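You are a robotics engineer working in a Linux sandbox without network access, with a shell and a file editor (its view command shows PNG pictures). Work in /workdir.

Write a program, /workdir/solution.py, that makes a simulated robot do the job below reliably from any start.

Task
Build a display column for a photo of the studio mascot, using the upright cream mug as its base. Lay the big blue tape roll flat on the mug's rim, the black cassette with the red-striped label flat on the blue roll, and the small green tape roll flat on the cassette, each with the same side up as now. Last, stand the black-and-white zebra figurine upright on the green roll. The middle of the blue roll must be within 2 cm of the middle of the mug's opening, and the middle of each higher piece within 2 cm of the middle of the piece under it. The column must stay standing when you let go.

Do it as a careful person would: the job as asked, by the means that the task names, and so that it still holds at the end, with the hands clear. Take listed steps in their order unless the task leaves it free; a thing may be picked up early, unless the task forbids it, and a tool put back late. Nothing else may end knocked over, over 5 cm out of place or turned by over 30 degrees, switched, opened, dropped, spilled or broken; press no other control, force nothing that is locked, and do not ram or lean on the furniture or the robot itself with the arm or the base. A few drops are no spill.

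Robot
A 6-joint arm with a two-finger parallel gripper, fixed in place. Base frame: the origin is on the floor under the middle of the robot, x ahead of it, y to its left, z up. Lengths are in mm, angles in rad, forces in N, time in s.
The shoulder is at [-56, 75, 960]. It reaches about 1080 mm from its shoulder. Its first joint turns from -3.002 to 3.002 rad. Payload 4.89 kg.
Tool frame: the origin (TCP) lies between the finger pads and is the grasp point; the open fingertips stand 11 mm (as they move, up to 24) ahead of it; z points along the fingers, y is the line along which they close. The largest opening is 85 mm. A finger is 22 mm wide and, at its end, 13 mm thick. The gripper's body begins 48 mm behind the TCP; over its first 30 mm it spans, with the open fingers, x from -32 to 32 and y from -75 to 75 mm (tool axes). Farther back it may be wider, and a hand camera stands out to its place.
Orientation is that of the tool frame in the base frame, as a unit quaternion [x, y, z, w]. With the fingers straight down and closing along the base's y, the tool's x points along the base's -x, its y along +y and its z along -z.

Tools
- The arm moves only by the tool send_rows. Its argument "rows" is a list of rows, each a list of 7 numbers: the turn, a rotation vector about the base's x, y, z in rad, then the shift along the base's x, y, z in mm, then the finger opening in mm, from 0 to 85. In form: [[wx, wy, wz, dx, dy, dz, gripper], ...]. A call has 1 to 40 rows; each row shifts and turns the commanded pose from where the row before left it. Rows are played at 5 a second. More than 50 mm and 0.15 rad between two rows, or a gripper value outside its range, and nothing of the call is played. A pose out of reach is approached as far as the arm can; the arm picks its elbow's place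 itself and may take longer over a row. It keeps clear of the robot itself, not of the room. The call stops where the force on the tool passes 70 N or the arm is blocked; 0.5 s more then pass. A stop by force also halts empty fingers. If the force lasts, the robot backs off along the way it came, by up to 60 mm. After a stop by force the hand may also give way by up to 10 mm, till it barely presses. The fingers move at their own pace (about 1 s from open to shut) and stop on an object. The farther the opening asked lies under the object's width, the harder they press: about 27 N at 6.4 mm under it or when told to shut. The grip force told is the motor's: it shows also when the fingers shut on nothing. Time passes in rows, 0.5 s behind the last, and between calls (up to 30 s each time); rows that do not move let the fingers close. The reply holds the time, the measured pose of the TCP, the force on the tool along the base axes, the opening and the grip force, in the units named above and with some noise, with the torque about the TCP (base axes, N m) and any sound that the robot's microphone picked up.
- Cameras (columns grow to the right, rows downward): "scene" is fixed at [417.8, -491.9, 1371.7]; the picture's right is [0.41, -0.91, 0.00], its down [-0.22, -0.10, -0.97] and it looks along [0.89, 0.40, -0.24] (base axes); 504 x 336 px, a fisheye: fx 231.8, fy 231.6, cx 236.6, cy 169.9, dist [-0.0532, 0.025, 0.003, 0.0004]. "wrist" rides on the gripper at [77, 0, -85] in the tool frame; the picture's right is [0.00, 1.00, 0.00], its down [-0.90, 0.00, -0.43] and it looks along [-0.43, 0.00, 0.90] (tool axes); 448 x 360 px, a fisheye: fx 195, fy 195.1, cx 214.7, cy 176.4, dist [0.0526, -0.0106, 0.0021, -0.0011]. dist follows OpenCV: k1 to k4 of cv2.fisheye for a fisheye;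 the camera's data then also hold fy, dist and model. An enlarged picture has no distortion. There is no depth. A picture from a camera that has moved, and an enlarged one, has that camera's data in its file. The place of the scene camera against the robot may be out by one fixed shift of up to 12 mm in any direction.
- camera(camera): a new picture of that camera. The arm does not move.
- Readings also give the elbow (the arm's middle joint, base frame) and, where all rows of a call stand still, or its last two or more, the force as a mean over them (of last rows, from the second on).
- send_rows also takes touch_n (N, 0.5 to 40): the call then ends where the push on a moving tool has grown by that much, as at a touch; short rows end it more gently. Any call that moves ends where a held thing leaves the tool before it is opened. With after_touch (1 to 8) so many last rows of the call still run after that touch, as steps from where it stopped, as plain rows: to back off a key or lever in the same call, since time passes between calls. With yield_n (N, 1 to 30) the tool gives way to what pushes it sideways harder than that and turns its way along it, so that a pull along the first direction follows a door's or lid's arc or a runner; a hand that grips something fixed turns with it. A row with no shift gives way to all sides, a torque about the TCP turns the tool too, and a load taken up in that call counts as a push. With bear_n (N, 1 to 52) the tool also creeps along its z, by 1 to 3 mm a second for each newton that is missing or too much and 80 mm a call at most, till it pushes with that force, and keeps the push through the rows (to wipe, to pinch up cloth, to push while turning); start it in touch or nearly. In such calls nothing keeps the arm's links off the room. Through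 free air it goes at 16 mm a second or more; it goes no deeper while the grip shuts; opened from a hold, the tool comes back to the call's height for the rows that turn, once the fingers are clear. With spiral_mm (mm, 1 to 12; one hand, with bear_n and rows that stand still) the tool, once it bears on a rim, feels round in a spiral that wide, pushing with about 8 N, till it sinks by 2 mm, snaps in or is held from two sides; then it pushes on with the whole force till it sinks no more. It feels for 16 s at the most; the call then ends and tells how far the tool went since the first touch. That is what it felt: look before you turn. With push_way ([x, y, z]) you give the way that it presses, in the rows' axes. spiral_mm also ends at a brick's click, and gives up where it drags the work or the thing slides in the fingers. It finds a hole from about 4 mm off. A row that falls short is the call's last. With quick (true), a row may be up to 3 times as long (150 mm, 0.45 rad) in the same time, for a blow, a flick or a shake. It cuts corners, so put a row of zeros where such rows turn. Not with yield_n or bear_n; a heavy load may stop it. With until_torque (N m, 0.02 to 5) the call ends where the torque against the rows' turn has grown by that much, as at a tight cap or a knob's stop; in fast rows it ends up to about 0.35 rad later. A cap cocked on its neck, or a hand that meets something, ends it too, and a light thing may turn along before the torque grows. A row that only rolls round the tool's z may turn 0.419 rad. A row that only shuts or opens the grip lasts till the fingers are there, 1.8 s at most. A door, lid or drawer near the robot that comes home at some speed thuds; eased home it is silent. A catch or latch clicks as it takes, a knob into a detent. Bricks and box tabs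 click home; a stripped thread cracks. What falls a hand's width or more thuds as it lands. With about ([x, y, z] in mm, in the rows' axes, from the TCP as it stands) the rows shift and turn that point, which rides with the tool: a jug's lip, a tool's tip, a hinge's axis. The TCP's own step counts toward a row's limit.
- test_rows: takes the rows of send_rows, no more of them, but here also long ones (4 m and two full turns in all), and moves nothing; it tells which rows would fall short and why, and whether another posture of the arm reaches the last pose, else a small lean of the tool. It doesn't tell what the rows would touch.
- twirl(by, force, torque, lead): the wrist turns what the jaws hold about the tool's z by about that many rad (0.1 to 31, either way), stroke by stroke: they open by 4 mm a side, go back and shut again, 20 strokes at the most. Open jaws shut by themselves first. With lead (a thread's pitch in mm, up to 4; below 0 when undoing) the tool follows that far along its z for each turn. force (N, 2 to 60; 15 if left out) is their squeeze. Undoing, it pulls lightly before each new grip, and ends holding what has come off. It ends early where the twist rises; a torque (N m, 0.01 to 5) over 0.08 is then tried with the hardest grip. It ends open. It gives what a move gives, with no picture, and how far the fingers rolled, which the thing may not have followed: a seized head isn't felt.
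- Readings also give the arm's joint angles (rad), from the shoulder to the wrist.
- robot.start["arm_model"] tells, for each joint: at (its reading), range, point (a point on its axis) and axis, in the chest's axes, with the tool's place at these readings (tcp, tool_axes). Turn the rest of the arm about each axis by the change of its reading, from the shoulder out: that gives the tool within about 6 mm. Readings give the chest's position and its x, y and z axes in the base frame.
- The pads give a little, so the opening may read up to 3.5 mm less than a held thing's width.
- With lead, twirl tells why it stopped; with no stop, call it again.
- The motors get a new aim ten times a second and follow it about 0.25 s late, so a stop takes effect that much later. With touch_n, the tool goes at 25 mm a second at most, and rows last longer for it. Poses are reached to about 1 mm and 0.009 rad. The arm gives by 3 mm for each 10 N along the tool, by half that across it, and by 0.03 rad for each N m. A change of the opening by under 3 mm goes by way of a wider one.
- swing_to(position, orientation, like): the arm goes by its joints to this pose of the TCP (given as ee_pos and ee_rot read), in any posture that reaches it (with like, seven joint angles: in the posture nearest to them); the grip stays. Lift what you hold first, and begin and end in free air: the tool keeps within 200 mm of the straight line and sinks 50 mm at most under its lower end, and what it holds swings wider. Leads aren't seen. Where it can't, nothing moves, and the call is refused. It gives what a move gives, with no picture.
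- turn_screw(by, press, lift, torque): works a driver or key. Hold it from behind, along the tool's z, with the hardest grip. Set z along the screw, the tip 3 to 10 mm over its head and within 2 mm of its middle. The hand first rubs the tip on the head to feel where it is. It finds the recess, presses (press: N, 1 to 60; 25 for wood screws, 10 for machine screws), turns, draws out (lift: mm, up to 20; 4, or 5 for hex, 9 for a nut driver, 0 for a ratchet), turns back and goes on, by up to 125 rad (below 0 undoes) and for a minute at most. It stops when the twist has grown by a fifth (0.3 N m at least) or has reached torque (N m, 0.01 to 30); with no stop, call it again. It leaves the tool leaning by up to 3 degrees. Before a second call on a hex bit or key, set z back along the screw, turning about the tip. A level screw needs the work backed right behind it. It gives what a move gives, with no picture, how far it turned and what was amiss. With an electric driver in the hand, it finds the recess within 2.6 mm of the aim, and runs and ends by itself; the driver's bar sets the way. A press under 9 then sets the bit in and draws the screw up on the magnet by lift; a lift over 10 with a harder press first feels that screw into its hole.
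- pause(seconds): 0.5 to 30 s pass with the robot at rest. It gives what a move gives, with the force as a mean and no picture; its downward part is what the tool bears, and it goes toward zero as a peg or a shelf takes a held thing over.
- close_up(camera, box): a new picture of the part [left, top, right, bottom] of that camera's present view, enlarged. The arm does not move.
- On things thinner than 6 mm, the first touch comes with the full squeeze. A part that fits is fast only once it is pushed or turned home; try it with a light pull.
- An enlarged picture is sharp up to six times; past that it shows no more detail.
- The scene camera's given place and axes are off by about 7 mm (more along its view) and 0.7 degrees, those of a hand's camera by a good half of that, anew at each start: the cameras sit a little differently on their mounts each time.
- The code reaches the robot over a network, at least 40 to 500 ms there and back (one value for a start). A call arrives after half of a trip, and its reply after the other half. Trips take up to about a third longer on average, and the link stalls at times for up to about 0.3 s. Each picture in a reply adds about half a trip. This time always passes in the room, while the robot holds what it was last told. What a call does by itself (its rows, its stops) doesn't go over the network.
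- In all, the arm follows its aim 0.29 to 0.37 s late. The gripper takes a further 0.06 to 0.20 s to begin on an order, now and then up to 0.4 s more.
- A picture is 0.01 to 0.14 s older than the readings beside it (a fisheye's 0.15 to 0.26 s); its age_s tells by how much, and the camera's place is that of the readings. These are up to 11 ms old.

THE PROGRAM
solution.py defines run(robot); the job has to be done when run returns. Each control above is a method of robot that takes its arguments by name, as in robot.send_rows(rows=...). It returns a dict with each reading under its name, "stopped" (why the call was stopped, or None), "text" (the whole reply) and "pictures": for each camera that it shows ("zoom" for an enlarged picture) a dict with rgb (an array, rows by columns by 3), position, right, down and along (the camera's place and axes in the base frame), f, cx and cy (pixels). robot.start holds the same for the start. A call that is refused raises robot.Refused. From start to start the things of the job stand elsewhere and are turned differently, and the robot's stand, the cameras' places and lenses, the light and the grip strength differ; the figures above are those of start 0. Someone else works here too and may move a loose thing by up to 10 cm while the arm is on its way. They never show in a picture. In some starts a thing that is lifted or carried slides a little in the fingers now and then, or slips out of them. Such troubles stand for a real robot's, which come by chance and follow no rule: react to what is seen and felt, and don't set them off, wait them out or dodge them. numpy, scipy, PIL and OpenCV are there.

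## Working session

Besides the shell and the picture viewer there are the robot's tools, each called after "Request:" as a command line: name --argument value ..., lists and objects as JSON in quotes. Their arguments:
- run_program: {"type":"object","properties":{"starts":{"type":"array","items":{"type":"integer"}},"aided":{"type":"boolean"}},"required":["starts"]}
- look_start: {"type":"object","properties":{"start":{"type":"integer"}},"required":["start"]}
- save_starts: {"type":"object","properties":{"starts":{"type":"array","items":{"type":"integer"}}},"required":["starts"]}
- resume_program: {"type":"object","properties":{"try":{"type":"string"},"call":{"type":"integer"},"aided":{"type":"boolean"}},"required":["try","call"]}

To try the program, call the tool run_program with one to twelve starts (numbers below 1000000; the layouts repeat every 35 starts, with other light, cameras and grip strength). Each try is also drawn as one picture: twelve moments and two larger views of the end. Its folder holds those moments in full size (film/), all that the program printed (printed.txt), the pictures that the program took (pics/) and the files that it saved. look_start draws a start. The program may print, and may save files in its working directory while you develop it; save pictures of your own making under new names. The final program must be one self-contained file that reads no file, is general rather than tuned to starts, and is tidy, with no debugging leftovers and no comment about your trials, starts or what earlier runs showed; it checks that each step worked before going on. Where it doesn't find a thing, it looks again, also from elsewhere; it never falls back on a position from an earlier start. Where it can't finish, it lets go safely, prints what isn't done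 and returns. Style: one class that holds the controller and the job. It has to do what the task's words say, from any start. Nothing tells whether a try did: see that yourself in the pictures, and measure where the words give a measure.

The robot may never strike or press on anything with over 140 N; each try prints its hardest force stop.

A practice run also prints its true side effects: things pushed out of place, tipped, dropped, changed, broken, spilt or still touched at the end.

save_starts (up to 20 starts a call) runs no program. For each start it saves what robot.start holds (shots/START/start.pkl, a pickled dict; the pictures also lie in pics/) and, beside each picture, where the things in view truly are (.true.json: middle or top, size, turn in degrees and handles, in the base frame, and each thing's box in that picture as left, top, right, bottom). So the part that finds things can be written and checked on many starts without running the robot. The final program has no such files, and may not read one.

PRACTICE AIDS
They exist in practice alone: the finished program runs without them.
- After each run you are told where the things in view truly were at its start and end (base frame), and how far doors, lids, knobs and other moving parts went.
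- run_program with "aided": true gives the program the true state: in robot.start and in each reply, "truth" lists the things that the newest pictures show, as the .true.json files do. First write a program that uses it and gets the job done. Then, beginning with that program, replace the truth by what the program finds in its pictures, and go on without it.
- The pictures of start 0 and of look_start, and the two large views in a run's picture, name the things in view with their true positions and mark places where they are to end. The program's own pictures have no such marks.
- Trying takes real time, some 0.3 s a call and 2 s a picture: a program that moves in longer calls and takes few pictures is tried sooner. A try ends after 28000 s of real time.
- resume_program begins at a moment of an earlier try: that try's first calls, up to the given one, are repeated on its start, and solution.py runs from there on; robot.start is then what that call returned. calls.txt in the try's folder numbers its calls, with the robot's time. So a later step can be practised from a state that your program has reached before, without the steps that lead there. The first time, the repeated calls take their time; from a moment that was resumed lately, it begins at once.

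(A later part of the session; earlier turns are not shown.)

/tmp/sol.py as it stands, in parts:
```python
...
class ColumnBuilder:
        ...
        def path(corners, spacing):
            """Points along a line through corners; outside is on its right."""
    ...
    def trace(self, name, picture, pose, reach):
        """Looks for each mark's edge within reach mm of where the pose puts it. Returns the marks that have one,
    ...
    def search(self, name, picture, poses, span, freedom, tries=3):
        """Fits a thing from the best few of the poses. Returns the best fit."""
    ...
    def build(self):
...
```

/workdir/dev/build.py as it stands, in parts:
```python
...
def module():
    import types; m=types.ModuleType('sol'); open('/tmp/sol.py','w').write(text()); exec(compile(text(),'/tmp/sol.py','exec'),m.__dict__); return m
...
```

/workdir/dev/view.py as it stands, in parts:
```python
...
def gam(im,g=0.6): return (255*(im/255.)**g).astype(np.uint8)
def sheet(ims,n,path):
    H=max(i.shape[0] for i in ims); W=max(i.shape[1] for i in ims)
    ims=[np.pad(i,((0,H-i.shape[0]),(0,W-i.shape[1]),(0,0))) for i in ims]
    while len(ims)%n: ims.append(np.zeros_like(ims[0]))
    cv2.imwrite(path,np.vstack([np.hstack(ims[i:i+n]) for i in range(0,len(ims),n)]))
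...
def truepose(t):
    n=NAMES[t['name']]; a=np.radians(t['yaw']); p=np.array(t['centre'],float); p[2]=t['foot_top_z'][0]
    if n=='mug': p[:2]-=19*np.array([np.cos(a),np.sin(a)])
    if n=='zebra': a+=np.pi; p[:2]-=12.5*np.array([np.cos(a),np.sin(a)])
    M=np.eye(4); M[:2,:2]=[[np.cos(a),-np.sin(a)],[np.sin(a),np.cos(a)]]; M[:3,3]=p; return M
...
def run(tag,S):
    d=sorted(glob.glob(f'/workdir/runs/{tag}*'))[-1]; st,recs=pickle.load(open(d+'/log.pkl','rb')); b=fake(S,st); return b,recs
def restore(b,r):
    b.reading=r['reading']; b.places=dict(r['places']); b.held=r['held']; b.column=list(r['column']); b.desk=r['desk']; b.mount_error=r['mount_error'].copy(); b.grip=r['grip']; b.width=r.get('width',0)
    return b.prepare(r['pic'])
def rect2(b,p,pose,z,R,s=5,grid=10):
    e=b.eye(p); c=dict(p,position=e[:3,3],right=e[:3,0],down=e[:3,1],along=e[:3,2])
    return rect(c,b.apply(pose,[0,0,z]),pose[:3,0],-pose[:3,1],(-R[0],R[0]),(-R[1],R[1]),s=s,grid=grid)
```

```bash
cd /workdir/dev; ls; cat build.py x_log.py x_res.py summ.py show.py view.py dry.py; cat /tmp/ed.py; ls ../runs
```

```text
a.py
b.py
build.py
dry.py
explib.py
moved.py
room.py
show.py
slides.py
summ.py
view.py
x_desk.py
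x_log.py
x_main.py
x_mast.py
x_res.py
import glob,sys
def text(): return ''.join(open(f).read() for f in sorted(glob.glob('/workdir/src/*.py')))
def module():
    import types; m=types.ModuleType('sol'); open('/tmp/sol.py','w').write(text()); exec(compile(text(),'/tmp/sol.py','exec'),m.__dict__); return m
if __name__=='__main__':
    open('/workdir/solution.py','w').write(text()+''.join('\n'+open(f).read() for f in sys.argv[1:]))
import pickle,time,traceback
_NAMES={'mug':'mug','masking tape':'blue roll','cassette':'cassette','insulating tape':'green roll','zebra figurine':'zebra'}
def _truepose(t):
    n=_NAMES[t['name']]; a=np.radians(t['yaw']); p=np.array(t['centre'],float); p[2]=t['foot_top_z'][0]
    if n=='mug': p[:2]-=19*np.array([np.cos(a),np.sin(a)])
    if n=='zebra': a+=np.pi; p[:2]-=12.5*np.array([np.cos(a),np.sin(a)])
    return ColumnBuilder.frame(p,a)
class _Spy:
    def __init__(s,r): s._r=r; s.start=r.start; s.Refused=r.Refused; s.truth={}; s.n=0; s.clock=0; s.notes=[]; s.take(r.start)
    def take(s,x):
        T=x.get('truth') or []
        if isinstance(T,dict): T=T.get('things',[])
        for t in T:
            if t['name'] in _NAMES: s.truth[_NAMES[t['name']]]=t
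        s.clock=x.get('clock',s.clock)
    def __getattr__(s,k):
        def f(**kw):
            x=getattr(s._r,k)(**kw); s.n+=1; s.take(x)
            if x.get('stopped') and 'as much as was asked' not in x['stopped'] or 'out of reach' in x['text'] or 'thud' in x['text'] or 'sound' in x['text']: _say(s,'!!',k,x.get('stopped'),x.get('ee_pos'),x.get('opening'),x.get('wrist_force'),[l[:150] for l in x['text'].split('\n') if any(w in l for w in('reach','thud','sound','hear'))])
            elif x.get('stopped'): _say(s,'  touch',x.get('ee_pos'),x.get('wrist_force'),x.get('ft_torque'))
            if k=='send_rows': s.notes.append((s.n,kw,{a:v for a,v in x.items() if a not in('pictures','truth')}))
            return x
        return f
def _deskerr(b,D,spy):
    t=spy.truth.get('zebra')
    return 'zebra at %s'%np.round((np.linalg.inv(D)@_truepose(t))[:2,3]-[328,-1077],1) if t else ''
def _say(spy,*a):
    with open('trace.txt','a') as f: print(spy.n,round(spy.clock),*a,file=f)
def _instrument(robot):
    spy=_Spy(robot); old=None
    if 'RESUME' in globals(): spy.start,old=pickle.load(open('/workdir/runs/%s/log.pkl'%RESUME[0],'rb'))[:2]; old=old[RESUME[1]]; spy.n=old['call']; spy.truth=old['truth']
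    b=ColumnBuilder(spy); recs=[]
    if old: b.reading=dict(old['reading'],**robot.start); b.places=dict(old['places']); b.held=old['held']; b.column=list(old['column']); b.desk=old['desk']; b.mount_error=old['mount_error']; b.grip=old['grip']; b.width=old['width']
    pass; r1=lambda x:np.round(x,1).tolist()
    def state(): return dict(reading={k:v for k,v in b.reading.items() if k not in('pictures','truth')},places=dict(b.places),held=b.held,column=list(b.column),desk=b.desk,mount_error=b.mount_error.copy(),grip=b.grip,width=b.width,truth=dict(spy.truth),call=spy.n)
    for m in('look','look_closely'):
        def w(*a,_f=getattr(b,m)):
            p=_f(*a); recs.append(dict(state(),pic={k:v for k,v in p.items() if k not in('colour','clear')},fits=[])); return p
        setattr(b,m,w)
    def fitlog(name,r):
        t=spy.truth.get(name); e=''
        if name=='desk': e=_deskerr(b,r[0],spy)
        if t and r[0] is not None: e='err %s tilt %s/%s'%(r1((r[0]-_truepose(t))[:3,3]),r1(np.degrees(np.arccos(min(r[0][2,2],1)))),t['tilt'])
        if recs: recs[-1]['fits'].append((name,r))
        if r[1]>0.5 or not quiet[0]: _say(spy,'  #%d'%(len(recs)-1),name,round(r[1],2),r[2],e)
    depth=[0]; quiet=[0]
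    def scan(*a,_f=b.scan):
        quiet[0]=1; r=_f(*a); quiet[0]=0; return r
    b.scan=scan
    for m in('search','fit'):
        def w(name,*a,_f=getattr(b,m),**k):
            depth[0]+=1; r=_f(name,*a,**k); depth[0]-=1
            if not depth[0]: fitlog(name,r)
            return r
        setattr(b,m,w)
    for m in('pick','put','lower','calibrate','survey','find_desk','stack','locate','set_aside','check_column','column_stayed','hover','pull_out','flip_wrist','stand_clear','check_hold'):
        if not hasattr(b,m): continue
        def w(*a,_f=getattr(b,m),_m=m,**k):
            _m=='check_hold' or _say(spy,_m,*[x for x in a if isinstance(x,str)]); r=_f(*a,**k)
            if _m=='calibrate': _say(spy,' mount',r1(b.mount_error*[1,1,1,57,57,57]))
            if _m=='column_stayed' and not r: _say(spy,' NOT stayed')
            if _m=='check_hold' and not r: _say(spy,'!! hold not seen')
            if _m=='lower': _say(spy,' ok' if r else ' NOT OK',b.reading['wrist_force'],b.reading['opening'])
            if _m=='pick': _say(spy,' held',b.reading['opening'],'tilt',r1(np.degrees(np.arccos(-b.tool()[2,2]))),r1(b.joints()))
            return r
        setattr(b,m,w)
    return spy,b,recs,state
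def run(robot):
    spy,b,recs,state=_instrument(robot)
    try: _main(spy,b) if '_main' in globals() else b.work()
    except Exception: _say(spy,traceback.format_exc()); print(traceback.format_exc()[-300:])
    finally: pickle.dump((spy.start,recs),open('log.pkl','wb')); pickle.dump(spy.notes,open('notes.pkl','wb')); _say(spy,'end cpu',round(time.process_time()))
RESUME=('015_start27',35)
def _main(spy,b):
    D=np.linalg.inv(b.desk); np.set_printoptions(suppress=True,precision=2)
    def P(x,y,z,tilt,spin=0):
        t=np.radians(tilt); Z=np.array([np.sin(t),0,-np.cos(t)]); N=np.array([np.cos(t),0,np.sin(t)])
        p=np.eye(4); p[:3,:3]=np.column_stack([[0,1,0],N,Z]); p[:3,3]=x,y,z
        return b.desk@p@b.frame(0*UP,np.radians(spin))
    here=lambda:(D@b.tool())[:3,3]
    b.slide(P(230,-380,900,90),step=12); b.slide(P(240,-380,962,90),step=12)
    b.slide(P(290,-380,962,90),step=2,touch_n=3,settle=0); _say(spy,'front',here()[0]+24.3)
    b.slide(P(240,-380,962,90),step=12); b.slide(P(240,-380,925,90),step=12); b.slide(P(280,-380,925,90),step=12)
    b.slide(P(280,-380,970,90),step=2,touch_n=3,settle=0); _say(spy,'under',here()[2]+13)
    b.slide(P(280,-380,925,90),step=12); b.slide(P(240,-380,925,90),step=12); b.slide(P(240,-380,1000,90),step=12); b.slide(P(280,-380,1000,90),step=12)
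    b.slide(P(280,-380,950,90),step=2,touch_n=3,settle=0); _say(spy,'top',here()[2]-13)
    b.slide(P(280,-380,1000,90),step=12); b.slide(P(200,-380,1000,90),step=12)
    _say(spy,'back',b.travel(P(180,-370,1000,0,-90)),b.joints())
    for opening,spin in ((0,-90),(0,-135),(0,-180),(85,-180),(64,-180),(30,-180)):
        b.set_grip(opening); b.slide(P(190,-370,985,0,spin),step=25); row=[]
        for z in range(25,-130 if opening else -150,-10):
            if opening==0 and z>-65 and spin!=-180: continue
            h0=190 if opening or spin>-180 else 215
            if b.slide(P(h0,-370,972+z,0,spin),step=12): row.append('in'); break
            if z==25: continue
            st=b.slide(P(290,-370,972+z,0,spin),step=3,touch_n=4,settle=0)
            row.append('%d:%.0f'%(z,290-here()[0])+('' if st else '?'))
            b.slide(P(h0,-370,972+z,0,spin),step=15)
        b.slide(P(190,-370,985,0,spin),step=15)
        _say(spy,'opening',opening,'spin',spin,*row)
import sys,glob,re
for tag in sys.argv[1:]:
  for d in sorted(glob.glob(f'/workdir/runs/{tag}*')):
    try: L=open(d+'/trace.txt').read().split('\n')
    except: print(d,'no trace'); continue
    print('==',d.split('/')[-1],L[-2], '|', ' '.join(open(d+'/printed.txt').read().split('\n'))[-420:])
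    last=''; seen={}
    for l in L:
        if ' stack ' in l: last=l.split('stack ')[1]
        if '!!' in l or 'NOT OK' in l or 'set_aside' in l or 'Error' in l or (' survey' in l and last and last!='zebra'): 
            key=last+re.sub(r'[-\d. ,]','',l)[:40]; seen[key]=seen.get(key,0)+1
            if seen[key]<3: print('   ',last,':',re.sub(r'send_rows |; the commanded pose is now the measured one|, approached as far as the arm can','',l)[:150])
import sys; sys.path.insert(0,'/workdir/dev')
from view import *; import build
S=build.module(); np.set_printoptions(suppress=True,precision=1)
ims=[]
for a in sys.argv[1:]:
    tag,ks=a.split(':'); b,recs=run(tag,S)
    for k in map(int,ks.split(',')):
        r=recs[k]; p=restore(b,r); im=gam(p['rgb'][...,::-1].copy(),0.8)
        for n,f in r['fits'][-4:]:
            if f[0] is not None: im=draw(b,n,p,f[0],0,im)
        cv2.putText(im,f'{tag} #{k}',(2,12),0,0.45,(0,255,255),1); ims.append(im)
sheet(ims,3,'/tmp/o.png')
import numpy as np, pickle, cv2, sys
from scipy.spatial.transform import Rotation as Rot
sys.path.insert(0,'/workdir/dev')
from explib import proj
def load(run): return pickle.load(open(f'/workdir/runs/{run}/log.pkl','rb'))
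def rect(c,O,U,V,ur,vr,s=2.5,grid=20):
    u=np.arange(ur[0],ur[1],1/s); v=np.arange(vr[0],vr[1],1/s)
    uu,vv=np.meshgrid(u,v); P=np.array(O,float)+uu[...,None]*np.array(U,float)+vv[...,None]*np.array(V,float)
    q=proj(c,P).astype(np.float32)
    im=cv2.remap(c['rgb'][...,::-1].copy(),q[...,0],q[...,1],cv2.INTER_CUBIC)
    if grid:
        ov=im.copy()
        for a in range(int(np.ceil(ur[0]/grid))*grid,int(ur[1]),grid):
            X=int((a-ur[0])*s); cv2.line(ov,(X,0),(X,im.shape[0]),(0,255,0),1)
        for a in range(int(np.ceil(vr[0]/grid))*grid,int(vr[1]),grid):
            Y=int((a-vr[0])*s); cv2.line(ov,(0,Y),(im.shape[1],Y),(0,255,0),1)
        im=cv2.addWeighted(im,0.75,ov,0.25,0)
        for a in range(int(np.ceil(ur[0]/grid/2))*grid*2,int(ur[1]),grid*2): cv2.putText(im,str(a),(int((a-ur[0])*s),12),0,0.4,(0,255,255),1)
        for a in range(int(np.ceil(vr[0]/grid/2))*grid*2,int(vr[1]),grid*2): cv2.putText(im,str(a),(0,int((a-vr[0])*s)),0,0.4,(0,255,255),1)
    return im
def gam(im,g=0.6): return (255*(im/255.)**g).astype(np.uint8)
def sheet(ims,n,path):
    H=max(i.shape[0] for i in ims); W=max(i.shape[1] for i in ims)
    ims=[np.pad(i,((0,H-i.shape[0]),(0,W-i.shape[1]),(0,0))) for i in ims]
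    while len(ims)%n: ims.append(np.zeros_like(ims[0]))
    cv2.imwrite(path,np.vstack([np.hstack(ims[i:i+n]) for i in range(0,len(ims),n)]))
def rays(c,uv):
    uv=np.atleast_2d(np.array(uv,float)); x=(uv[:,0]-c['cx'])/c['f']; y=(uv[:,1]-c['cy'])/c.get('fy',c['f'])
    if c.get('model')=='fisheye':
        t=np.hypot(x,y); th=t.copy(); k=c['dist']
        for i in range(10): th=t/(1+k[0]*th**2+k[1]*th**4+k[2]*th**6+k[3]*th**8)
        d=np.c_[np.sin(th)*x/t,np.sin(th)*y/t,np.cos(th)]
    else: d=np.c_[x,y,np.ones(len(x))]
    d=d@np.array([c['right'],c['down'],c['along']]); return d/np.linalg.norm(d,axis=1)[:,None]
POSE=pickle.load(open('/workdir/pose.pkl','rb'))
def todesk(c,s):
    th,t=POSE[s]; R=Rot.from_euler('z',-th,degrees=True).as_matrix(); c=dict(c)
    c['position']=R@(c['position']-np.r_[t,0])
    for k in('right','down','along'): c[k]=R@c[k]
    return c
def start(s): return pickle.load(open(f'/workdir/shots/{s}/start.pkl','rb'))
def tri(obs):
    A=np.zeros((3,3));b=np.zeros(3)
    for c,uv in obs:
        d=rays(c,uv)[0]; M=np.eye(3)-np.outer(d,d); A+=M; b+=M@c['position']
    P=np.linalg.solve(A,b); return np.round(P),[round(float(np.linalg.norm(proj(c,P)-uv)),1) for c,uv in obs]
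import types
def fake(S,st):
    return S.ColumnBuilder(types.SimpleNamespace(start=st))
def truedesk(s):
    th,t=POSE[s%35]; a=np.radians(th); M=np.eye(4); M[:2,:2]=[[np.cos(a),-np.sin(a)],[np.sin(a),np.cos(a)]]; M[:2,3]=t+M[:2,:2]@[450,650]; return M
import json
NAMES={'mug':'mug','masking tape':'blue roll','cassette':'cassette','insulating tape':'green roll','zebra figurine':'zebra'}
def truepose(t):
    n=NAMES[t['name']]; a=np.radians(t['yaw']); p=np.array(t['centre'],float); p[2]=t['foot_top_z'][0]
    if n=='mug': p[:2]-=19*np.array([np.cos(a),np.sin(a)])
    if n=='zebra': a+=np.pi; p[:2]-=12.5*np.array([np.cos(a),np.sin(a)])
    M=np.eye(4); M[:2,:2]=[[np.cos(a),-np.sin(a)],[np.sin(a),np.cos(a)]]; M[:3,3]=p; return M
def truths(s):
    T={}
    for c in('scene','wrist'):
        for t in json.load(open(f'/workdir/shots/{s}/pics/000_{c}.true.json'))['things']:
            if t['name'] in NAMES: T[NAMES[t['name']]]=truepose(t)
    return T
def draw(b,name,pic,pose,reach=3,im=None,k=1):
    im=cv2.resize(pic['rgb'][...,::-1].copy(),None,fx=k,fy=k,interpolation=cv2.INTER_CUBIC) if im is None else im
    m=b.marks[name][b.showing(b.marks[name],pic,pose)]
    P=lambda u:tuple(int(round(x)) for x in (np.clip(u,-999,3000)+.5)*k-.5)
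    for u in b.project(pic,b.apply(pose,m[:,0])): cv2.circle(im,P(u),1,(0,0,255),-1)
    if reach:
        for u in b.lens(pic,b.trace(name,pic,pose,reach)[1]): cv2.circle(im,P(u),1,(0,255,0),-1)
    return im
import glob
def run(tag,S):
    d=sorted(glob.glob(f'/workdir/runs/{tag}*'))[-1]; st,recs=pickle.load(open(d+'/log.pkl','rb')); b=fake(S,st); return b,recs
def restore(b,r):
    b.reading=r['reading']; b.places=dict(r['places']); b.held=r['held']; b.column=list(r['column']); b.desk=r['desk']; b.mount_error=r['mount_error'].copy(); b.grip=r['grip']; b.width=r.get('width',0)
    return b.prepare(r['pic'])
def rect2(b,p,pose,z,R,s=5,grid=10):
    e=b.eye(p); c=dict(p,position=e[:3,3],right=e[:3,0],down=e[:3,1],along=e[:3,2])
    return rect(c,b.apply(pose,[0,0,z]),pose[:3,0],-pose[:3,1],(-R[0],R[0]),(-R[1],R[1]),s=s,grid=grid)
import sys,time,types; sys.path.insert(0,'/workdir/dev')
from view import *; import build
S=build.module(); np.set_printoptions(suppress=True,precision=2)
class Fake:
    Refused=KeyError
    def __init__(s,st): s.start=st; s.t=0; s.calls=0; s.low=99
    def put(s,P,post,op):
        j=s.b.inverse(P,post)[0]
        return {'ee_pos':P[:3,3],'ee_rot':Rot.from_matrix(P[:3,:3]).as_quat(),'joint angles':np.insert(j,2,0),'opening':op,'stopped':None,'text':'','wrist_force':[0,0,0]}
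    def send_rows(s,rows,**k):
        b=s.b; P=b.tool(); s.t+=len(rows)/5+.7; s.calls+=1
        for r in rows:
            assert np.linalg.norm(r[3:6])<=50 and np.linalg.norm(r[:3])<=.15,r
            P[:3,:3]=Rot.from_rotvec(r[:3]).as_matrix()@P[:3,:3]; P[:3,3]+=r[3:6]
        x=s.put(P,np.sign(b.joints()[4]),max(b.grip,s.w))
        if k.get('touch_n')==2.5 and b.held: x=s.put(b.shifted(b.tool(),-4*S.UP),np.sign(b.joints()[4]),max(b.grip,s.w)); x['stopped']='touch'
        return x
    def swing_to(s,position,orientation,like):
        P=np.eye(4); P[:3,:3]=Rot.from_quat(orientation).as_matrix(); P[:3,3]=position; return s.put(P,np.sign(like[5]),s.b.grip)
def dry(s,move=None):
    R=Fake(start(s)); b=S.ColumnBuilder(R); R.b=b; R.w=0; D=truedesk(s); T=truths(s); T['zebra']=D@b.frame([328,-1077,1013],np.radians(68)); T.setdefault('green roll',D@b.frame([350,-250,800]))
    if move: move(b,D,T)
    log=[]
    def find_desk(): b.send(b.forward(b.joint_line(b.joints(),b.inverse(b.lookout(np.arctan2(*(T['blue roll'][:3,3]-b.base)[1::-1])))[0],36))[0]); b.desk=D
    def scan(names,spots):
        inside=lambda n:np.linalg.norm(b.apply(D,spots)-T[n][:3,3],axis=1).min()<12
        if 'zebra' in names: log.append('scan%d'%np.linalg.norm((b.tool()@b.mount-T['zebra'])[:3,3]))
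        return {n:(T[n],.9*inside(n),99) for n in names}
    b.find_desk=find_desk; b.scan=scan; b.observe=lambda *a:True; b.check_hold=b.column_stayed=lambda:True; b.fit=lambda n,p,pose,*a,**k:(pose,1,99)
    def approach(n,_f=b.approach):
        g,w=_f(n); R.w=w; z=g[:3,2]
        log.append('%s t%.0f'%(n[:4],np.degrees(np.arccos(-z[2])))+(' w%d h%.0f d%.0f'%(w,np.degrees(np.arctan2(-g[0,1],g[1,1])),b.tip_length(44)+(g[:3,3]-[0,0,16])@z) if n=='zebra' else '')); return g,w
    def route(*a,_f=b.route):
        r=_f(*a)
        if r is None: log.append('NOROUTE')
        return r
    def pull(n,_f=b.pull_out): R.w=0; log.append('pull'); _f(n)
    b.approach=approach; b.route=route; b.pull_out=pull
    S.print=lambda x:log.append(x[:60]) if 'Not done' not in x else 0
    t=time.time(); b.work(); print(s,*log,'sim%d cpu%d'%(R.t,time.time()-t),sep=' | ',flush=True); return b
if __name__=='__main__':
    for s in map(int,sys.argv[1:]): dry(s)
def sub(f,a,b,n=1):
    f='/workdir/src/'+f; s=open(f).read(); assert s.count(a)>=1,(f,a); open(f,'w').write(s.replace(a,b) if n==0 else s.replace(a,b,n))
002_start1
004_start0
005_start14
006_start0
007_start2
008_start0
008_start1
008_start12
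008_start22
008_start25
008_start29
008_start6
008_start9
009_start11
010_start11
011_start11
012_start11
013_start28
014_start28
015_start0
015_start11
015_start27
016_start27
017_start27
018_start27
019_start27
020_start19
020_start23
020_start27
020_start4
020_start5
020_start9
021_start12
021_start17
021_start19
021_start23
021_start30
021_start34
022_start12
022_start23
023_start12
023_start17
023_start21
023_start25
023_start30
023_start32
024_start16
024_start17
024_start19
024_start21
024_start22
024_start24
024_start7
```

```bash
cd /workdir/dev; python3 summ.py 024; python3 show.py 024_start21:48,57 024_start7:26,39,45 024_start22:12; tail -60 ../runs/024_start7/trace.txt | cut -c1-150
```

```text
== 024_start16 145 270 end cpu 34 | The column stands. 
== 024_start17 172 382 end cpu 40 | The column stands. 
== 024_start19 196 400 end cpu 44 | Trying again: the cassette was not between the fingers. Trying again: the zebra was not between the fingers. The column stands. 
    zebra : 170 351 !! None [871.8, -719.1, 1033.7] 68.4 [-0.5, -0.3, 0.0] ['out of reach: row 1 (row 1: joint 3 at its end (1 is at the shoulder); short by 3.0 m
== 024_start21 127 207 end cpu 46 | Trying again: the cassette slipped out of the fingers. Stopped: the hand cannot reach the cassette, 928 mm from the shoulder. Not done: cassette, green roll, zebra not on the column. 
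    cassette : 77 123  NOT OK [-0.2, 0.2, 0.4] 63.9
    cassette : 78 125 !! stopped in row 7: the held thing left the tool [591.2, -236.3, 1050.1] 24.8 [0.4, 0.5, -0.2] ['heard: thud']
    cassette : 90 144 survey
    cassette : 119 197 survey
== 024_start22 63 124 end cpu 20 | Trying again: the cassette was not between the fingers. Stopped: the hand cannot reach the cassette, 805 mm from the shoulder. Not done: cassette, green roll, zebra not on the column. 
== 024_start24 144 251 end cpu 32 | The column stands. 
== 024_start7 94 153 end cpu 32 | Trying again: the cassette slipped out of the fingers. Stopped: the hand cannot reach the cassette, 715 mm from the shoulder. Not done: cassette, green roll, zebra not on the column. 
    cassette : 60 106 !! stopped in row 13: the held thing left the tool [701.0, -180.8, 1021.2] 25.3 [-1.2, -0.2, 2.3] []
    cassette : 72 124 survey
9 10 calibrate
11 17   #7 blue roll 1.0 88 err [-4.5, 2.3, 4.1] tilt 1.0/0
13 21   #8 blue roll 1.0 88 err [-2.0, -4.9, 3.0] tilt 0.3/0
15 28   #9 blue roll 0.99 87 err [2.5, 5.0, 3.6] tilt 0.7/0
17 32   #10 blue roll 0.99 87 err [5.7, -1.4, 3.3] tilt 0.4/0
17 32   #10 blue roll 0.99 350 err [0.4, -0.1, 0.0] tilt 0.0/0
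17 32   #10 blue roll 0.99 349 err [0.4, -0.1, 0.0] tilt 0.0/0
17 32  mount [-2.0, 3.4, 4.7, -0.0, 0.1, 0.3]
17 32   #10 desk 0.95 62 zebra at [-0.1  3. ]
17 32 stack blue roll
17 32 locate blue roll
19 36   #11 blue roll 1.0 88 err [0.7, -0.3, 0.0] tilt 0.0/0
19 36 pick blue roll
22 44   #12 blue roll 1.0 74 err [0.7, -0.1, 0.0] tilt 0.0/0
25 49   #13 blue roll 1.0 66 err [0.7, -0.1, 0.0] tilt 0.0/0
30 58   #14 blue roll 1.0 56 err [0.3, -0.1, 0.2] tilt 0.4/0
30 58  held 18.9 tilt 0.2 [-0.3, 0.8, 1.2, 2.0, 1.6, 1.6]
30 58 put
30 58 check_column
30 58 locate mug
32 62   #15 mug 1.0 56 err [-0.4, -0.2, -0.0] tilt 0.0/0
33 62   #16 blue roll 1.0 56 err [0.5, 0.1, 0.9] tilt 0.1/0
33 62 hover
34 65 column_stayed
35 65   #17 mug 1.0 15 err [-2.5, -2.2, -0.0] tilt 0.0/0
36 65   #18 blue roll 1.0 57 err [0.2, -0.0, 0.8] tilt 0.1/0
36 65 lower
40 72   touch [717.9, -136.5, 923.5] [0.3, 0.0, 0.6] [0.01, 0.0, -0.01]
41 72   #19 blue roll 1.0 56 err [0.9, 0.6, 0.8] tilt 0.5/1
44 78  ok [-0.6, -1.1, 0.6] 33.3
44 78 locate blue roll
46 80   #20 blue roll 1.0 88 err [0.7, 0.1, -0.0] tilt 0.0/0
46 80 stack cassette
46 80 locate cassette
48 84   #21 cassette 0.9 72 err [0.3, 0.3, -0.0] tilt 0.0/0
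48 84 pick cassette
51 90   #22 cassette 0.94 75 err [0.4, 0.2, -0.0] tilt 0.0/0
54 95   #23 cassette 0.98 78 err [0.4, -0.1, -0.0] tilt 0.0/0
59 103   #24 cassette 0.96 65 err [-0.2, -0.5, 0.5] tilt 0.5/0
59 103  held 63.9 tilt 0.3 [-0.1, 1.0, 0.8, 1.8, 1.6, 2.2]
59 103 put
59 103 check_column
59 103 locate blue roll
60 106 !! send_rows stopped in row 13: the held thing left the tool; the commanded pose is now the measured one [701.0, -180.8, 1021.2] 25.3 [-1.2, -0
60 106 stack cassette
60 106 locate cassette
62 108   #25 cassette 0.24 17 err [-16.6, -4.6, 88.0] tilt 0.0/180
63 108   #26 cassette 0.51 41 err [38.6, -72.4, 88.0] tilt 0.0/180
65 114   #27 cassette 0.14 9 err [-15.0, 5.9, 88.0] tilt 0.0/180
66 114   #28 cassette 0.58 32 err [28.7, -78.7, 88.0] tilt 0.0/180
68 119   #29 cassette 0.25 20 err [42.1, -91.8, 88.0] tilt 0.0/180
69 119   #30 cassette 0.5 40 err [59.8, -130.9, 88.0] tilt 0.0/180
71 124   #31 cassette 0.18 14 err [25.5, -78.3, 88.0] tilt 0.0/180
72 124   #32 cassette 0.52 42 err [36.1, -91.0, 88.0] tilt 0.0/180
72 124 survey
81 135   #39 cassette 0.52 22 err [-1.4, -0.2, -0.0] tilt 0.0/180
88 144   #45 cassette 0.56 34 err [0.2, -0.8, -0.0] tilt 0.0/180
93 144 pick cassette
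93 144 stand_clear
94 153 end cpu 32
```

View /tmp/o.png

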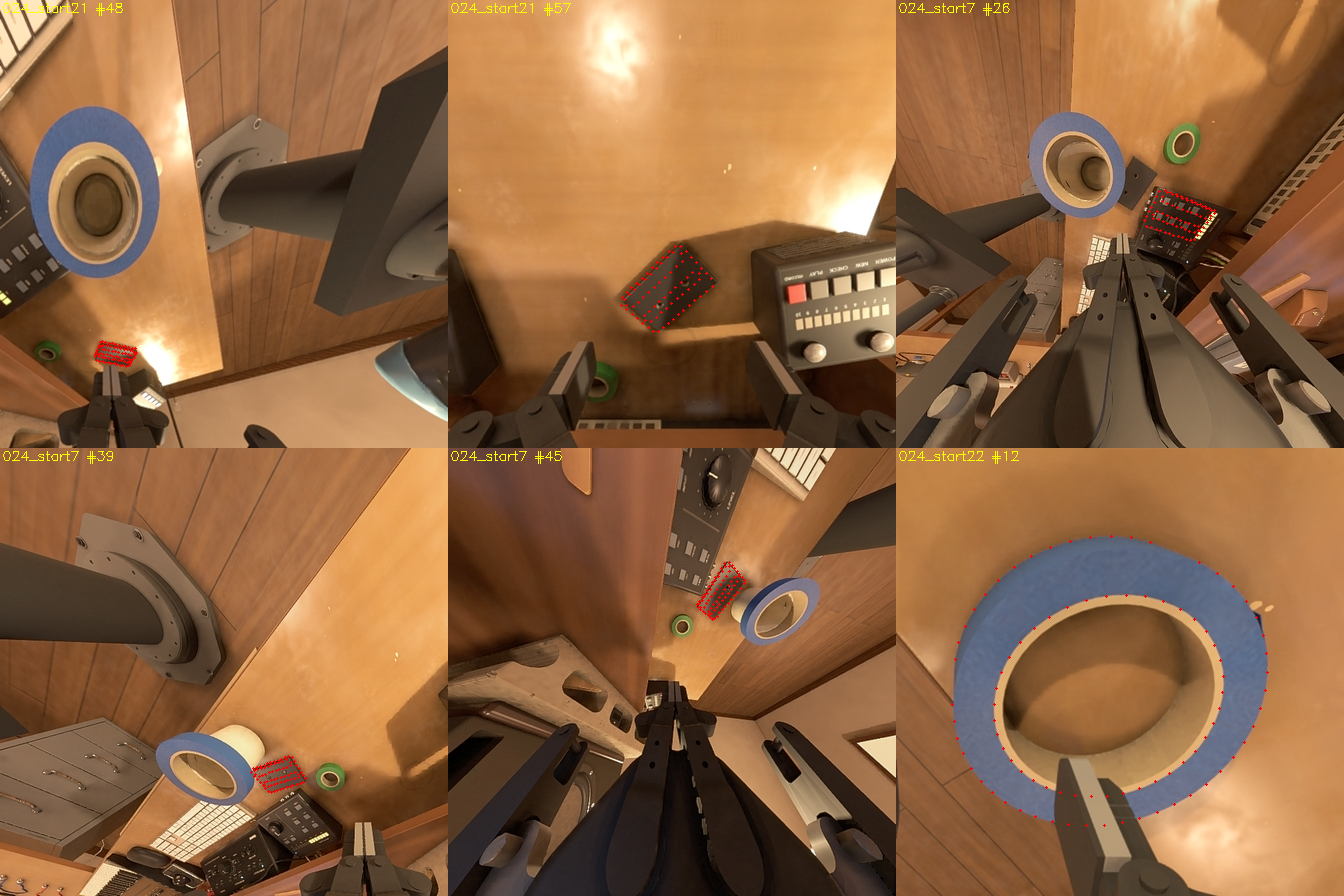

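```bash
cd /workdir/dev; for d in ../runs/02[0-4]*; do echo "$(basename $d): $(grep -c 'left the tool' $d/trace.txt) | $(grep -o 'the [a-z ]* slipped' $d/printed.txt | tr '\n' ';')"; grep -B3 'left the tool' $d/trace.txt | grep -E 'left the tool' | sed -E 's/send_rows stopped in (row [0-9]+).*measured one/\1/' | cut -c1-110; done; cat slides.py moved.py; python3 moved.py 02
```

```text
020_start19: 0 | 
020_start23: 1 | the blue roll slipped;
25 63 !! row 10 [497.7, 188.0, 869.8] 0.1 [-0.2, 0.8, 0.8] []
020_start27: 2 | the blue roll slipped;the cassette slipped;
24 63 !! row 10 [418.8, 402.2, 870.3] 0.2 [0.5, -0.2, 0.2] []
71 146 !! row 9 [350.6, 603.4, 852.1] 0.0 [-0.5, -0.5, 0.0] []
020_start4: 0 | 
020_start5: 0 | 
020_start9: 2 | the blue roll slipped;the green roll slipped;
26 65 !! row 1 [687.8, 417.2, 869.9] 0.1 [-0.3, 0.0, 0.3] []
109 244 !! row 10 [748.8, 477.5, 864.0] 0.1 [-0.3, -0.1, 0.0] []
021_start12: 0 | 
021_start17: 0 | 
021_start19: 1 | the cassette slipped;
78 160 !! row 5 [616.1, -212.7, 978.0] 18.5 [-1.1, 0.3, 0.3] []
021_start23: 1 | the cassette slipped;
59 120 !! row 10 [518.9, 458.1, 861.4] 0.0 [0.2, -0.5, -0.2] []
021_start30: 0 | 
021_start34: 0 | 
022_start12:  | 
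022_start23:  | 
023_start12: 0 | 
023_start17: 0 | 
023_start21: 3 | the blue roll slipped;the cassette slipped;the green roll slipped;
40 72 !! row 10 [620.5, -291.6, 985.2] 0.1 [-0.7, -1.8, -1.4] []
106 171 !! row 7 [604.2, -147.3, 972.2] 25.2 [-0.6, -1.0, 0.1] ['heard: thud']
174 323 !! row 10 [615.7, -238.8, 1040.7] 0.1 [-0.7, -0.3, 0.0] ['heard: thud']
023_start25: 0 | 
023_start30: 2 | the cassette slipped;the cassette slipped;
68 122 !! row 8 [698.0, 306.3, 974.6] 0.1 [0.2, -1.0, -0.4] []
88 155 !! row 7 [660.6, 123.7, 971.6] 14.2 [-0.2, 0.2, 0.0] []
023_start32: 0 | 
024_start16: 0 | 
024_start17: 0 | 
024_start19: 0 | 
024_start21: 1 | the cassette slipped;
78 125 !! row 7 [591.2, -236.3, 1050.1] 24.8 [0.4, 0.5, -0.2] ['heard: thud']
024_start22: 0 | 
024_start24: 0 | 
024_start7: 1 | the cassette slipped;
60 106 !! row 13 [701.0, -180.8, 1021.2] 25.3 [-1.2, -0.2, 2.3] []
import sys; sys.path.insert(0,'/workdir/dev')
from view import *; import build
S=build.module(); np.set_printoptions(suppress=True,precision=1)
for tag in sys.argv[1:]:
  for d in sorted(glob.glob(f'/workdir/runs/{tag}*')):
    b,recs=run(d.split('/')[-1],S); last=None
    for k,r in enumerate(recs):
        if not r['held']: last=None; continue
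        n=r['held'][0]
        if not any(f[0]==n for f in r['fits']) or n not in r['truth']: continue
        b.reading=r['reading']; T=b.tool(); t=r['truth'][n]; p=np.linalg.solve(T,[*t['centre'],1])[:3]
        if last is not None and np.linalg.norm(p-last[0])>2.5: print(d.split('/')[-1],k,n,'tool',p-last[0],'world',T[:3,:3]@(p-last[0]),'tilt',t['tilt'],'open',last[1],r['reading']['opening'])
        last=p,r['reading']['opening']
import sys; sys.path.insert(0,'/workdir/dev')
from view import *
np.set_printoptions(suppress=True,precision=0)
for tag in sys.argv[1:]:
  for d in sorted(glob.glob(f'/workdir/runs/{tag}*')):
    try: st,recs=pickle.load(open(d+'/log.pkl','rb'))
    except: continue
    s=int(d.split('start')[1]); D=np.linalg.inv(truedesk(s)); first={}; touched=set()
    for k,r in enumerate(recs):
        if r['held']: touched.add(r['held'][0])
        if r['grip']==0 and not r['held'] and len(r['column'])==3: touched.add('green roll')
        for n,t in r['truth'].items():
            P=truepose(t)
            if n in first and n not in touched and np.linalg.norm((P-first[n])[:3,3])>6:
                print(d.split('/')[-1],k,n,'col',len(r['column']),(D@first[n])[:3,3],'->',(D@P)[:3,3],'tilt',t['tilt'],'dyaw',np.degrees(np.arctan2(*(np.linalg.inv(first[n])@P)[1::-1,0])).round())
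            first[n]=P
020_start4 18 cassette col 2 [ 129. -140.  800.] -> [ 74. -67. 800.] tilt 0 dyaw -1.0
021_start12 8 blue roll col 1 [ 199. -296.  800.] -> [ 207. -216.  800.] tilt 0 dyaw -1.0
021_start17 8 blue roll col 1 [ 158. -261.  800.] -> [  97. -328.  800.] tilt 0 dyaw 0.0
021_start19 8 blue roll col 1 [ 138. -356.  800.] -> [ 198. -345.  800.] tilt 0 dyaw -1.0
021_start34 8 blue roll col 1 [  79. -361.  800.] -> [ 153. -352.  800.] tilt 0 dyaw 1.0
023_start12 48 zebra col 4 [  328. -1077.  1013.] -> [  324. -1090.  1013.] tilt 0 dyaw -12.0
023_start21 8 blue roll col 1 [  94. -355.  800.] -> [ 169. -384.  800.] tilt 0 dyaw -2.0
023_start25 25 cassette col 2 [  80. -161.  800.] -> [  44. -124.  800.] tilt 0 dyaw -1.0
024_start17 8 blue roll col 1 [ 158. -261.  800.] -> [ 144. -352.  800.] tilt 0 dyaw -1.0
024_start19 29 cassette col 2 [  62. -206.  800.] -> [  97. -160.  800.] tilt 0 dyaw 1.0
024_start22 23 cassette col 2 [ 199. -294.  800.] -> [ 269. -265.  800.] tilt 0 dyaw 4.0
024_start7 25 green roll col 2 [ 213. -381.  800.] -> [ 218. -373.  800.] tilt 0 dyaw 1.0grep: ../runs/022_start12/trace.txt: No such file or directory
grep: ../runs/022_start12/trace.txt: No such file or directory
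grep: ../runs/022_start23/trace.txt: No such file or directory
grep: ../runs/022_start23/trace.txt: No such file or directory
```

```bash
cd /workdir/dev; cat > /tmp/q1.py <<'E'
import glob,re,numpy as np
good=[];bad=[]
for d in sorted(glob.glob('/workdir/runs/02[0134]*')):
    for l in open(d+'/trace.txt'):
        m=re.search(r'#(\d+) (cassette|green roll|blue roll|mug|zebra) ([\d.]+) (\d+) err \[(.*?)\] tilt ([\d.]+)/(\d+)',l)
        if not m: continue
        e=np.linalg.norm(eval(m[5])); ok=e<12 and abs(float(m[6])-int(m[7]))<15
        (good if ok else bad).append((m[2],float(m[3]),int(m[4]),d[-11:]+':'+m[1],round(e)))
for n in('cassette','green roll','blue roll','mug','zebra'):
    g=sorted(x[1:] for x in good if x[0]==n); print(n,len(g),'low true',[x for x in g if x[0]>.4][:9]); print('   high false',sorted(x[1:] for x in bad if x[0]==n)[-7:])
E
python3 /tmp/q1.py; grep -n -B12 'NOT OK' ../runs/024_start21/trace.txt | cut -c1-130
```

```text
cassette 340 low true [(0.52, 12, '021_start30:67', 4), (0.56, 14, '/020_start4:53', 3), (0.57, 13, '021_start30:53', 6), (0.57, 13, '021_start30:60', 4), (0.57, 46, '/020_start4:1', 5), (0.58, 14, '023_start21:76', 3), (0.59, 47, '021_start34:3', 1), (0.61, 14, '021_start30:74', 6), (0.62, 13, '024_start19:50', 5)]
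   high false [(0.7, 21, '021_start34:4', 613), (0.78, 7, '024_start21:34', 285), (0.8, 4, '024_start17:4', 532), (0.8, 4, '024_start21:46', 177), (0.82, 9, '024_start21:38', 291), (0.82, 9, '024_start21:40', 291), (1.0, 3, '023_start17:4', 531)]
green roll 290 low true [(0.42, 17, '020_start23:47', 6), (0.47, 15, '/020_start4:52', 9), (0.5, 16, '021_start23:52', 4), (0.52, 21, '021_start30:52', 7), (0.52, 21, '021_start30:73', 7), (0.55, 22, '021_start30:66', 6), (0.57, 23, '021_start30:59', 4), (0.61, 39, '020_start23:1', 4), (0.7, 42, '020_start23:58', 3)]
   high false [(0.0, 0, '021_start17:62', 20), (0.0, 0, '021_start17:63', 181), (0.0, 0, '021_start17:64', 20), (0.0, 0, '021_start17:65', 181), (0.0, 0, '023_start21:68', 87), (0.71, 5, '021_start17:4', 253), (1.0, 3, '024_start22:6', 247)]
blue roll 471 low true [(0.59, 52, '/020_start5:0', 2), (0.61, 54, '/024_start7:0', 6), (0.72, 28, '021_start30:81', 5), (0.73, 64, '023_start32:0', 8), (0.73, 64, '024_start19:0', 5), (0.74, 65, '021_start12:0', 9), (0.74, 65, '021_start12:10', 4), (0.74, 65, '023_start12:0', 9), (0.75, 66, '020_start19:0', 5)]
   high false [(0.52, 31, '024_start19:22', 13), (0.52, 46, '023_start12:1', 219), (0.53, 47, '021_start12:1', 220), (0.55, 6, '021_start17:12', 403), (0.6, 3, '021_start17:9', 202), (0.73, 8, '023_start17:4', 442), (0.8, 8, '024_start17:4', 444)]
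mug 98 low true [(0.42, 5, '023_start12:17', 2), (0.44, 4, '/020_start5:12', 0), (0.45, 5, '021_start19:24', 1), (0.55, 35, '024_start19:1', 1), (0.58, 38, '023_start32:1', 5), (0.59, 13, '023_start17:17', 2), (0.59, 13, '023_start25:17', 3), (0.59, 38, '021_start19:1', 1), (0.6, 39, '020_start27:1', 4)]
   high false [(0.7, 7, '021_start17:107', 537), (0.7, 7, '021_start17:95', 526), (0.75, 6, '023_start12:4', 358), (0.75, 6, '024_start21:4', 348), (0.78, 7, '/024_start7:4', 412), (0.78, 7, '021_start19:4', 372), (0.82, 9, '023_start21:4', 362)]
zebra 204 low true [(0.52, 32, '021_start30:82', 11), (0.77, 47, '020_start23:50', 9), (0.8, 45, '/020_start9:52', 1), (0.8, 63, '020_start27:62', 7), (0.81, 46, '020_start23:49', 7), (0.82, 27, '023_start12:56', 1), (0.82, 28, '023_start12:52', 1), (0.82, 47, '/020_start9:53', 1), (0.83, 35, '023_start12:54', 7)]
   high false [(0.85, 50, '020_start23:49', 15), (0.85, 50, '020_start23:55', 25), (0.87, 46, '020_start23:54', 26), (0.87, 47, '020_start23:59', 20), (0.87, 48, '020_start23:65', 25), (0.88, 44, '020_start23:60', 23), (0.88, 50, '020_start23:52', 23)]
66-69 112   #29 cassette 0.81 56 err [-0.4, 0.5, 2.0] tilt 1.0/1
67-69 112   #29 cassette 0.88 61 err [-0.3, 0.4, 1.7] tilt 1.8/1
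68-69 112   #29 cassette 0.86 59 err [-0.4, 0.4, 1.8] tilt 1.4/1
69-69 112 hover
70-70 115 column_stayed
71-71 115   #30 blue roll 1.0 21 err [-0.2, -0.1, 0.0] tilt 0.0/0
72-72 115   #31 cassette 0.91 64 err [-0.7, 0.2, 1.5] tilt 0.8/1
73-72 115 lower
74-75 121   touch [529.1, -298.7, 943.3] [0.2, 0.8, 1.0] [-0.03, 0.03, -0.01]
75-76 121   #32 cassette 0.8 56 err [-0.4, -0.3, 1.1] tilt 0.4/1
76-76 121   #32 cassette 0.87 60 err [2.8, 2.1, 0.5] tilt 3.2/1
77-76 121   #32 cassette 0.86 59 err [2.8, 2.2, 0.4] tilt 3.1/1
78:77 123  NOT OK [-0.2, 0.2, 0.4] 63.9
```

```bash
cd /workdir/dev; cat >> /tmp/q1.py <<'E'
print(sorted(x[1:] for x in good if x[0]=='cassette' and x[2]>22 and .6<x[1]<.8))
print(sorted(x[1:] for x in good if x[0]=='cassette' and x[2]<40 and x[1]>=.8))
E
python3 /tmp/q1.py | tail -2
cat > /tmp/q2.py <<'E'
import sys; sys.path.insert(0,'/workdir/dev')
from view import *; import build
S=build.module(); np.set_printoptions(suppress=True,precision=1)
b,recs=run('024_start21',S); ims=[]
for k in (57,):
    r=recs[k]; p=restore(b,r); P=truepose(r['truth']['cassette']); ims.append(gam(rect2(b,p,P,8.7,(60,42),s=5,grid=10),0.5))
r=recs[26]; p=restore(b,r); P=truepose(r['truth']['cassette']); ims.append(gam(rect2(b,p,P,8.7,(60,42),s=5,grid=10),0.5))
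sheet(ims,2,'/tmp/o.png')
E
python3 /tmp/q2.py
```

```text
[(0.64, 51, '024_start19:31', 1), (0.65, 52, '023_start25:3', 3), (0.66, 53, '024_start24:2', 2), (0.66, 53, '024_start24:3', 2), (0.68, 47, '023_start21:51', 2), (0.69, 55, '020_start19:1', 12), (0.69, 55, '023_start32:2', 5), (0.71, 25, '024_start16:37', 0), (0.71, 57, '021_start34:41', 3), (0.72, 47, '023_start21:51', 2), (0.72, 58, '/020_start5:1', 9), (0.72, 58, '023_start17:2', 4), (0.72, 58, '023_start25:2', 3), (0.72, 58, '024_start19:2', 4), (0.74, 48, '024_start21:27', 2), (0.74, 59, '020_start23:35', 1), (0.74, 59, '021_start19:2', 4), (0.74, 59, '023_start21:2', 6), (0.74, 59, '024_start22:25', 1), (0.75, 52, '024_start17:39', 1), (0.75, 52, '024_start24:28', 2), (0.75, 60, '/024_start7:2', 7), (0.75, 60, '021_start17:47', 2), (0.75, 60, '024_start17:2', 4), (0.75, 60, '024_start19:34', 2), (0.75, 60, '024_start21:2', 6), (0.76, 51, '024_start17:36', 1), (0.76, 61, '023_start32:35', 3), (0.77, 47, '024_start21:27', 2), (0.78, 52, '023_start21:51', 1), (0.78, 52, '023_start21:51', 2), (0.78, 53, '024_start17:39', 1), (0.78, 54, '024_start19:37', 1), (0.78, 54, '024_start19:37', 1), (0.78, 62, '020_start23:1', 1), (0.78, 62, '024_start17:47', 1), (0.78, 62, '024_start19:27', 0), (0.79, 42, '/020_start5:35', 1), (0.79, 45, '023_start32:37', 6), (0.79, 52, '023_start25:35', 1), (0.79, 54, '/020_start5:26', 1), (0.79, 54, '/020_start5:26', 1), (0.79, 56, '023_start21:60', 2), (0.79, 63, '021_start19:38', 1), (0.79, 63, '021_start34:46', 0), (0.79, 63, '023_start30:2', 5), (0.79, 63, '024_start16:2', 6)]
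[(0.8, 16, '021_start30:42', 0), (0.8, 20, '020_start23:37', 1), (0.8, 20, '021_start23:42', 1), (0.82, 14, '023_start12:42', 2), (0.83, 35, '023_start17:42', 1), (0.84, 16, '/020_start4:39', 1), (0.84, 16, '/020_start9:41', 0), (0.84, 37, '023_start25:46', 1), (0.85, 22, '021_start19:61', 0), (0.85, 22, '023_start30:45', 0), (0.88, 21, '021_start34:62', 2), (0.91, 20, '024_start17:49', 0), (0.93, 13, '021_start17:49', 0), (0.95, 19, '024_start24:37', 3), (0.97, 28, '023_start30:29', 2)]
```

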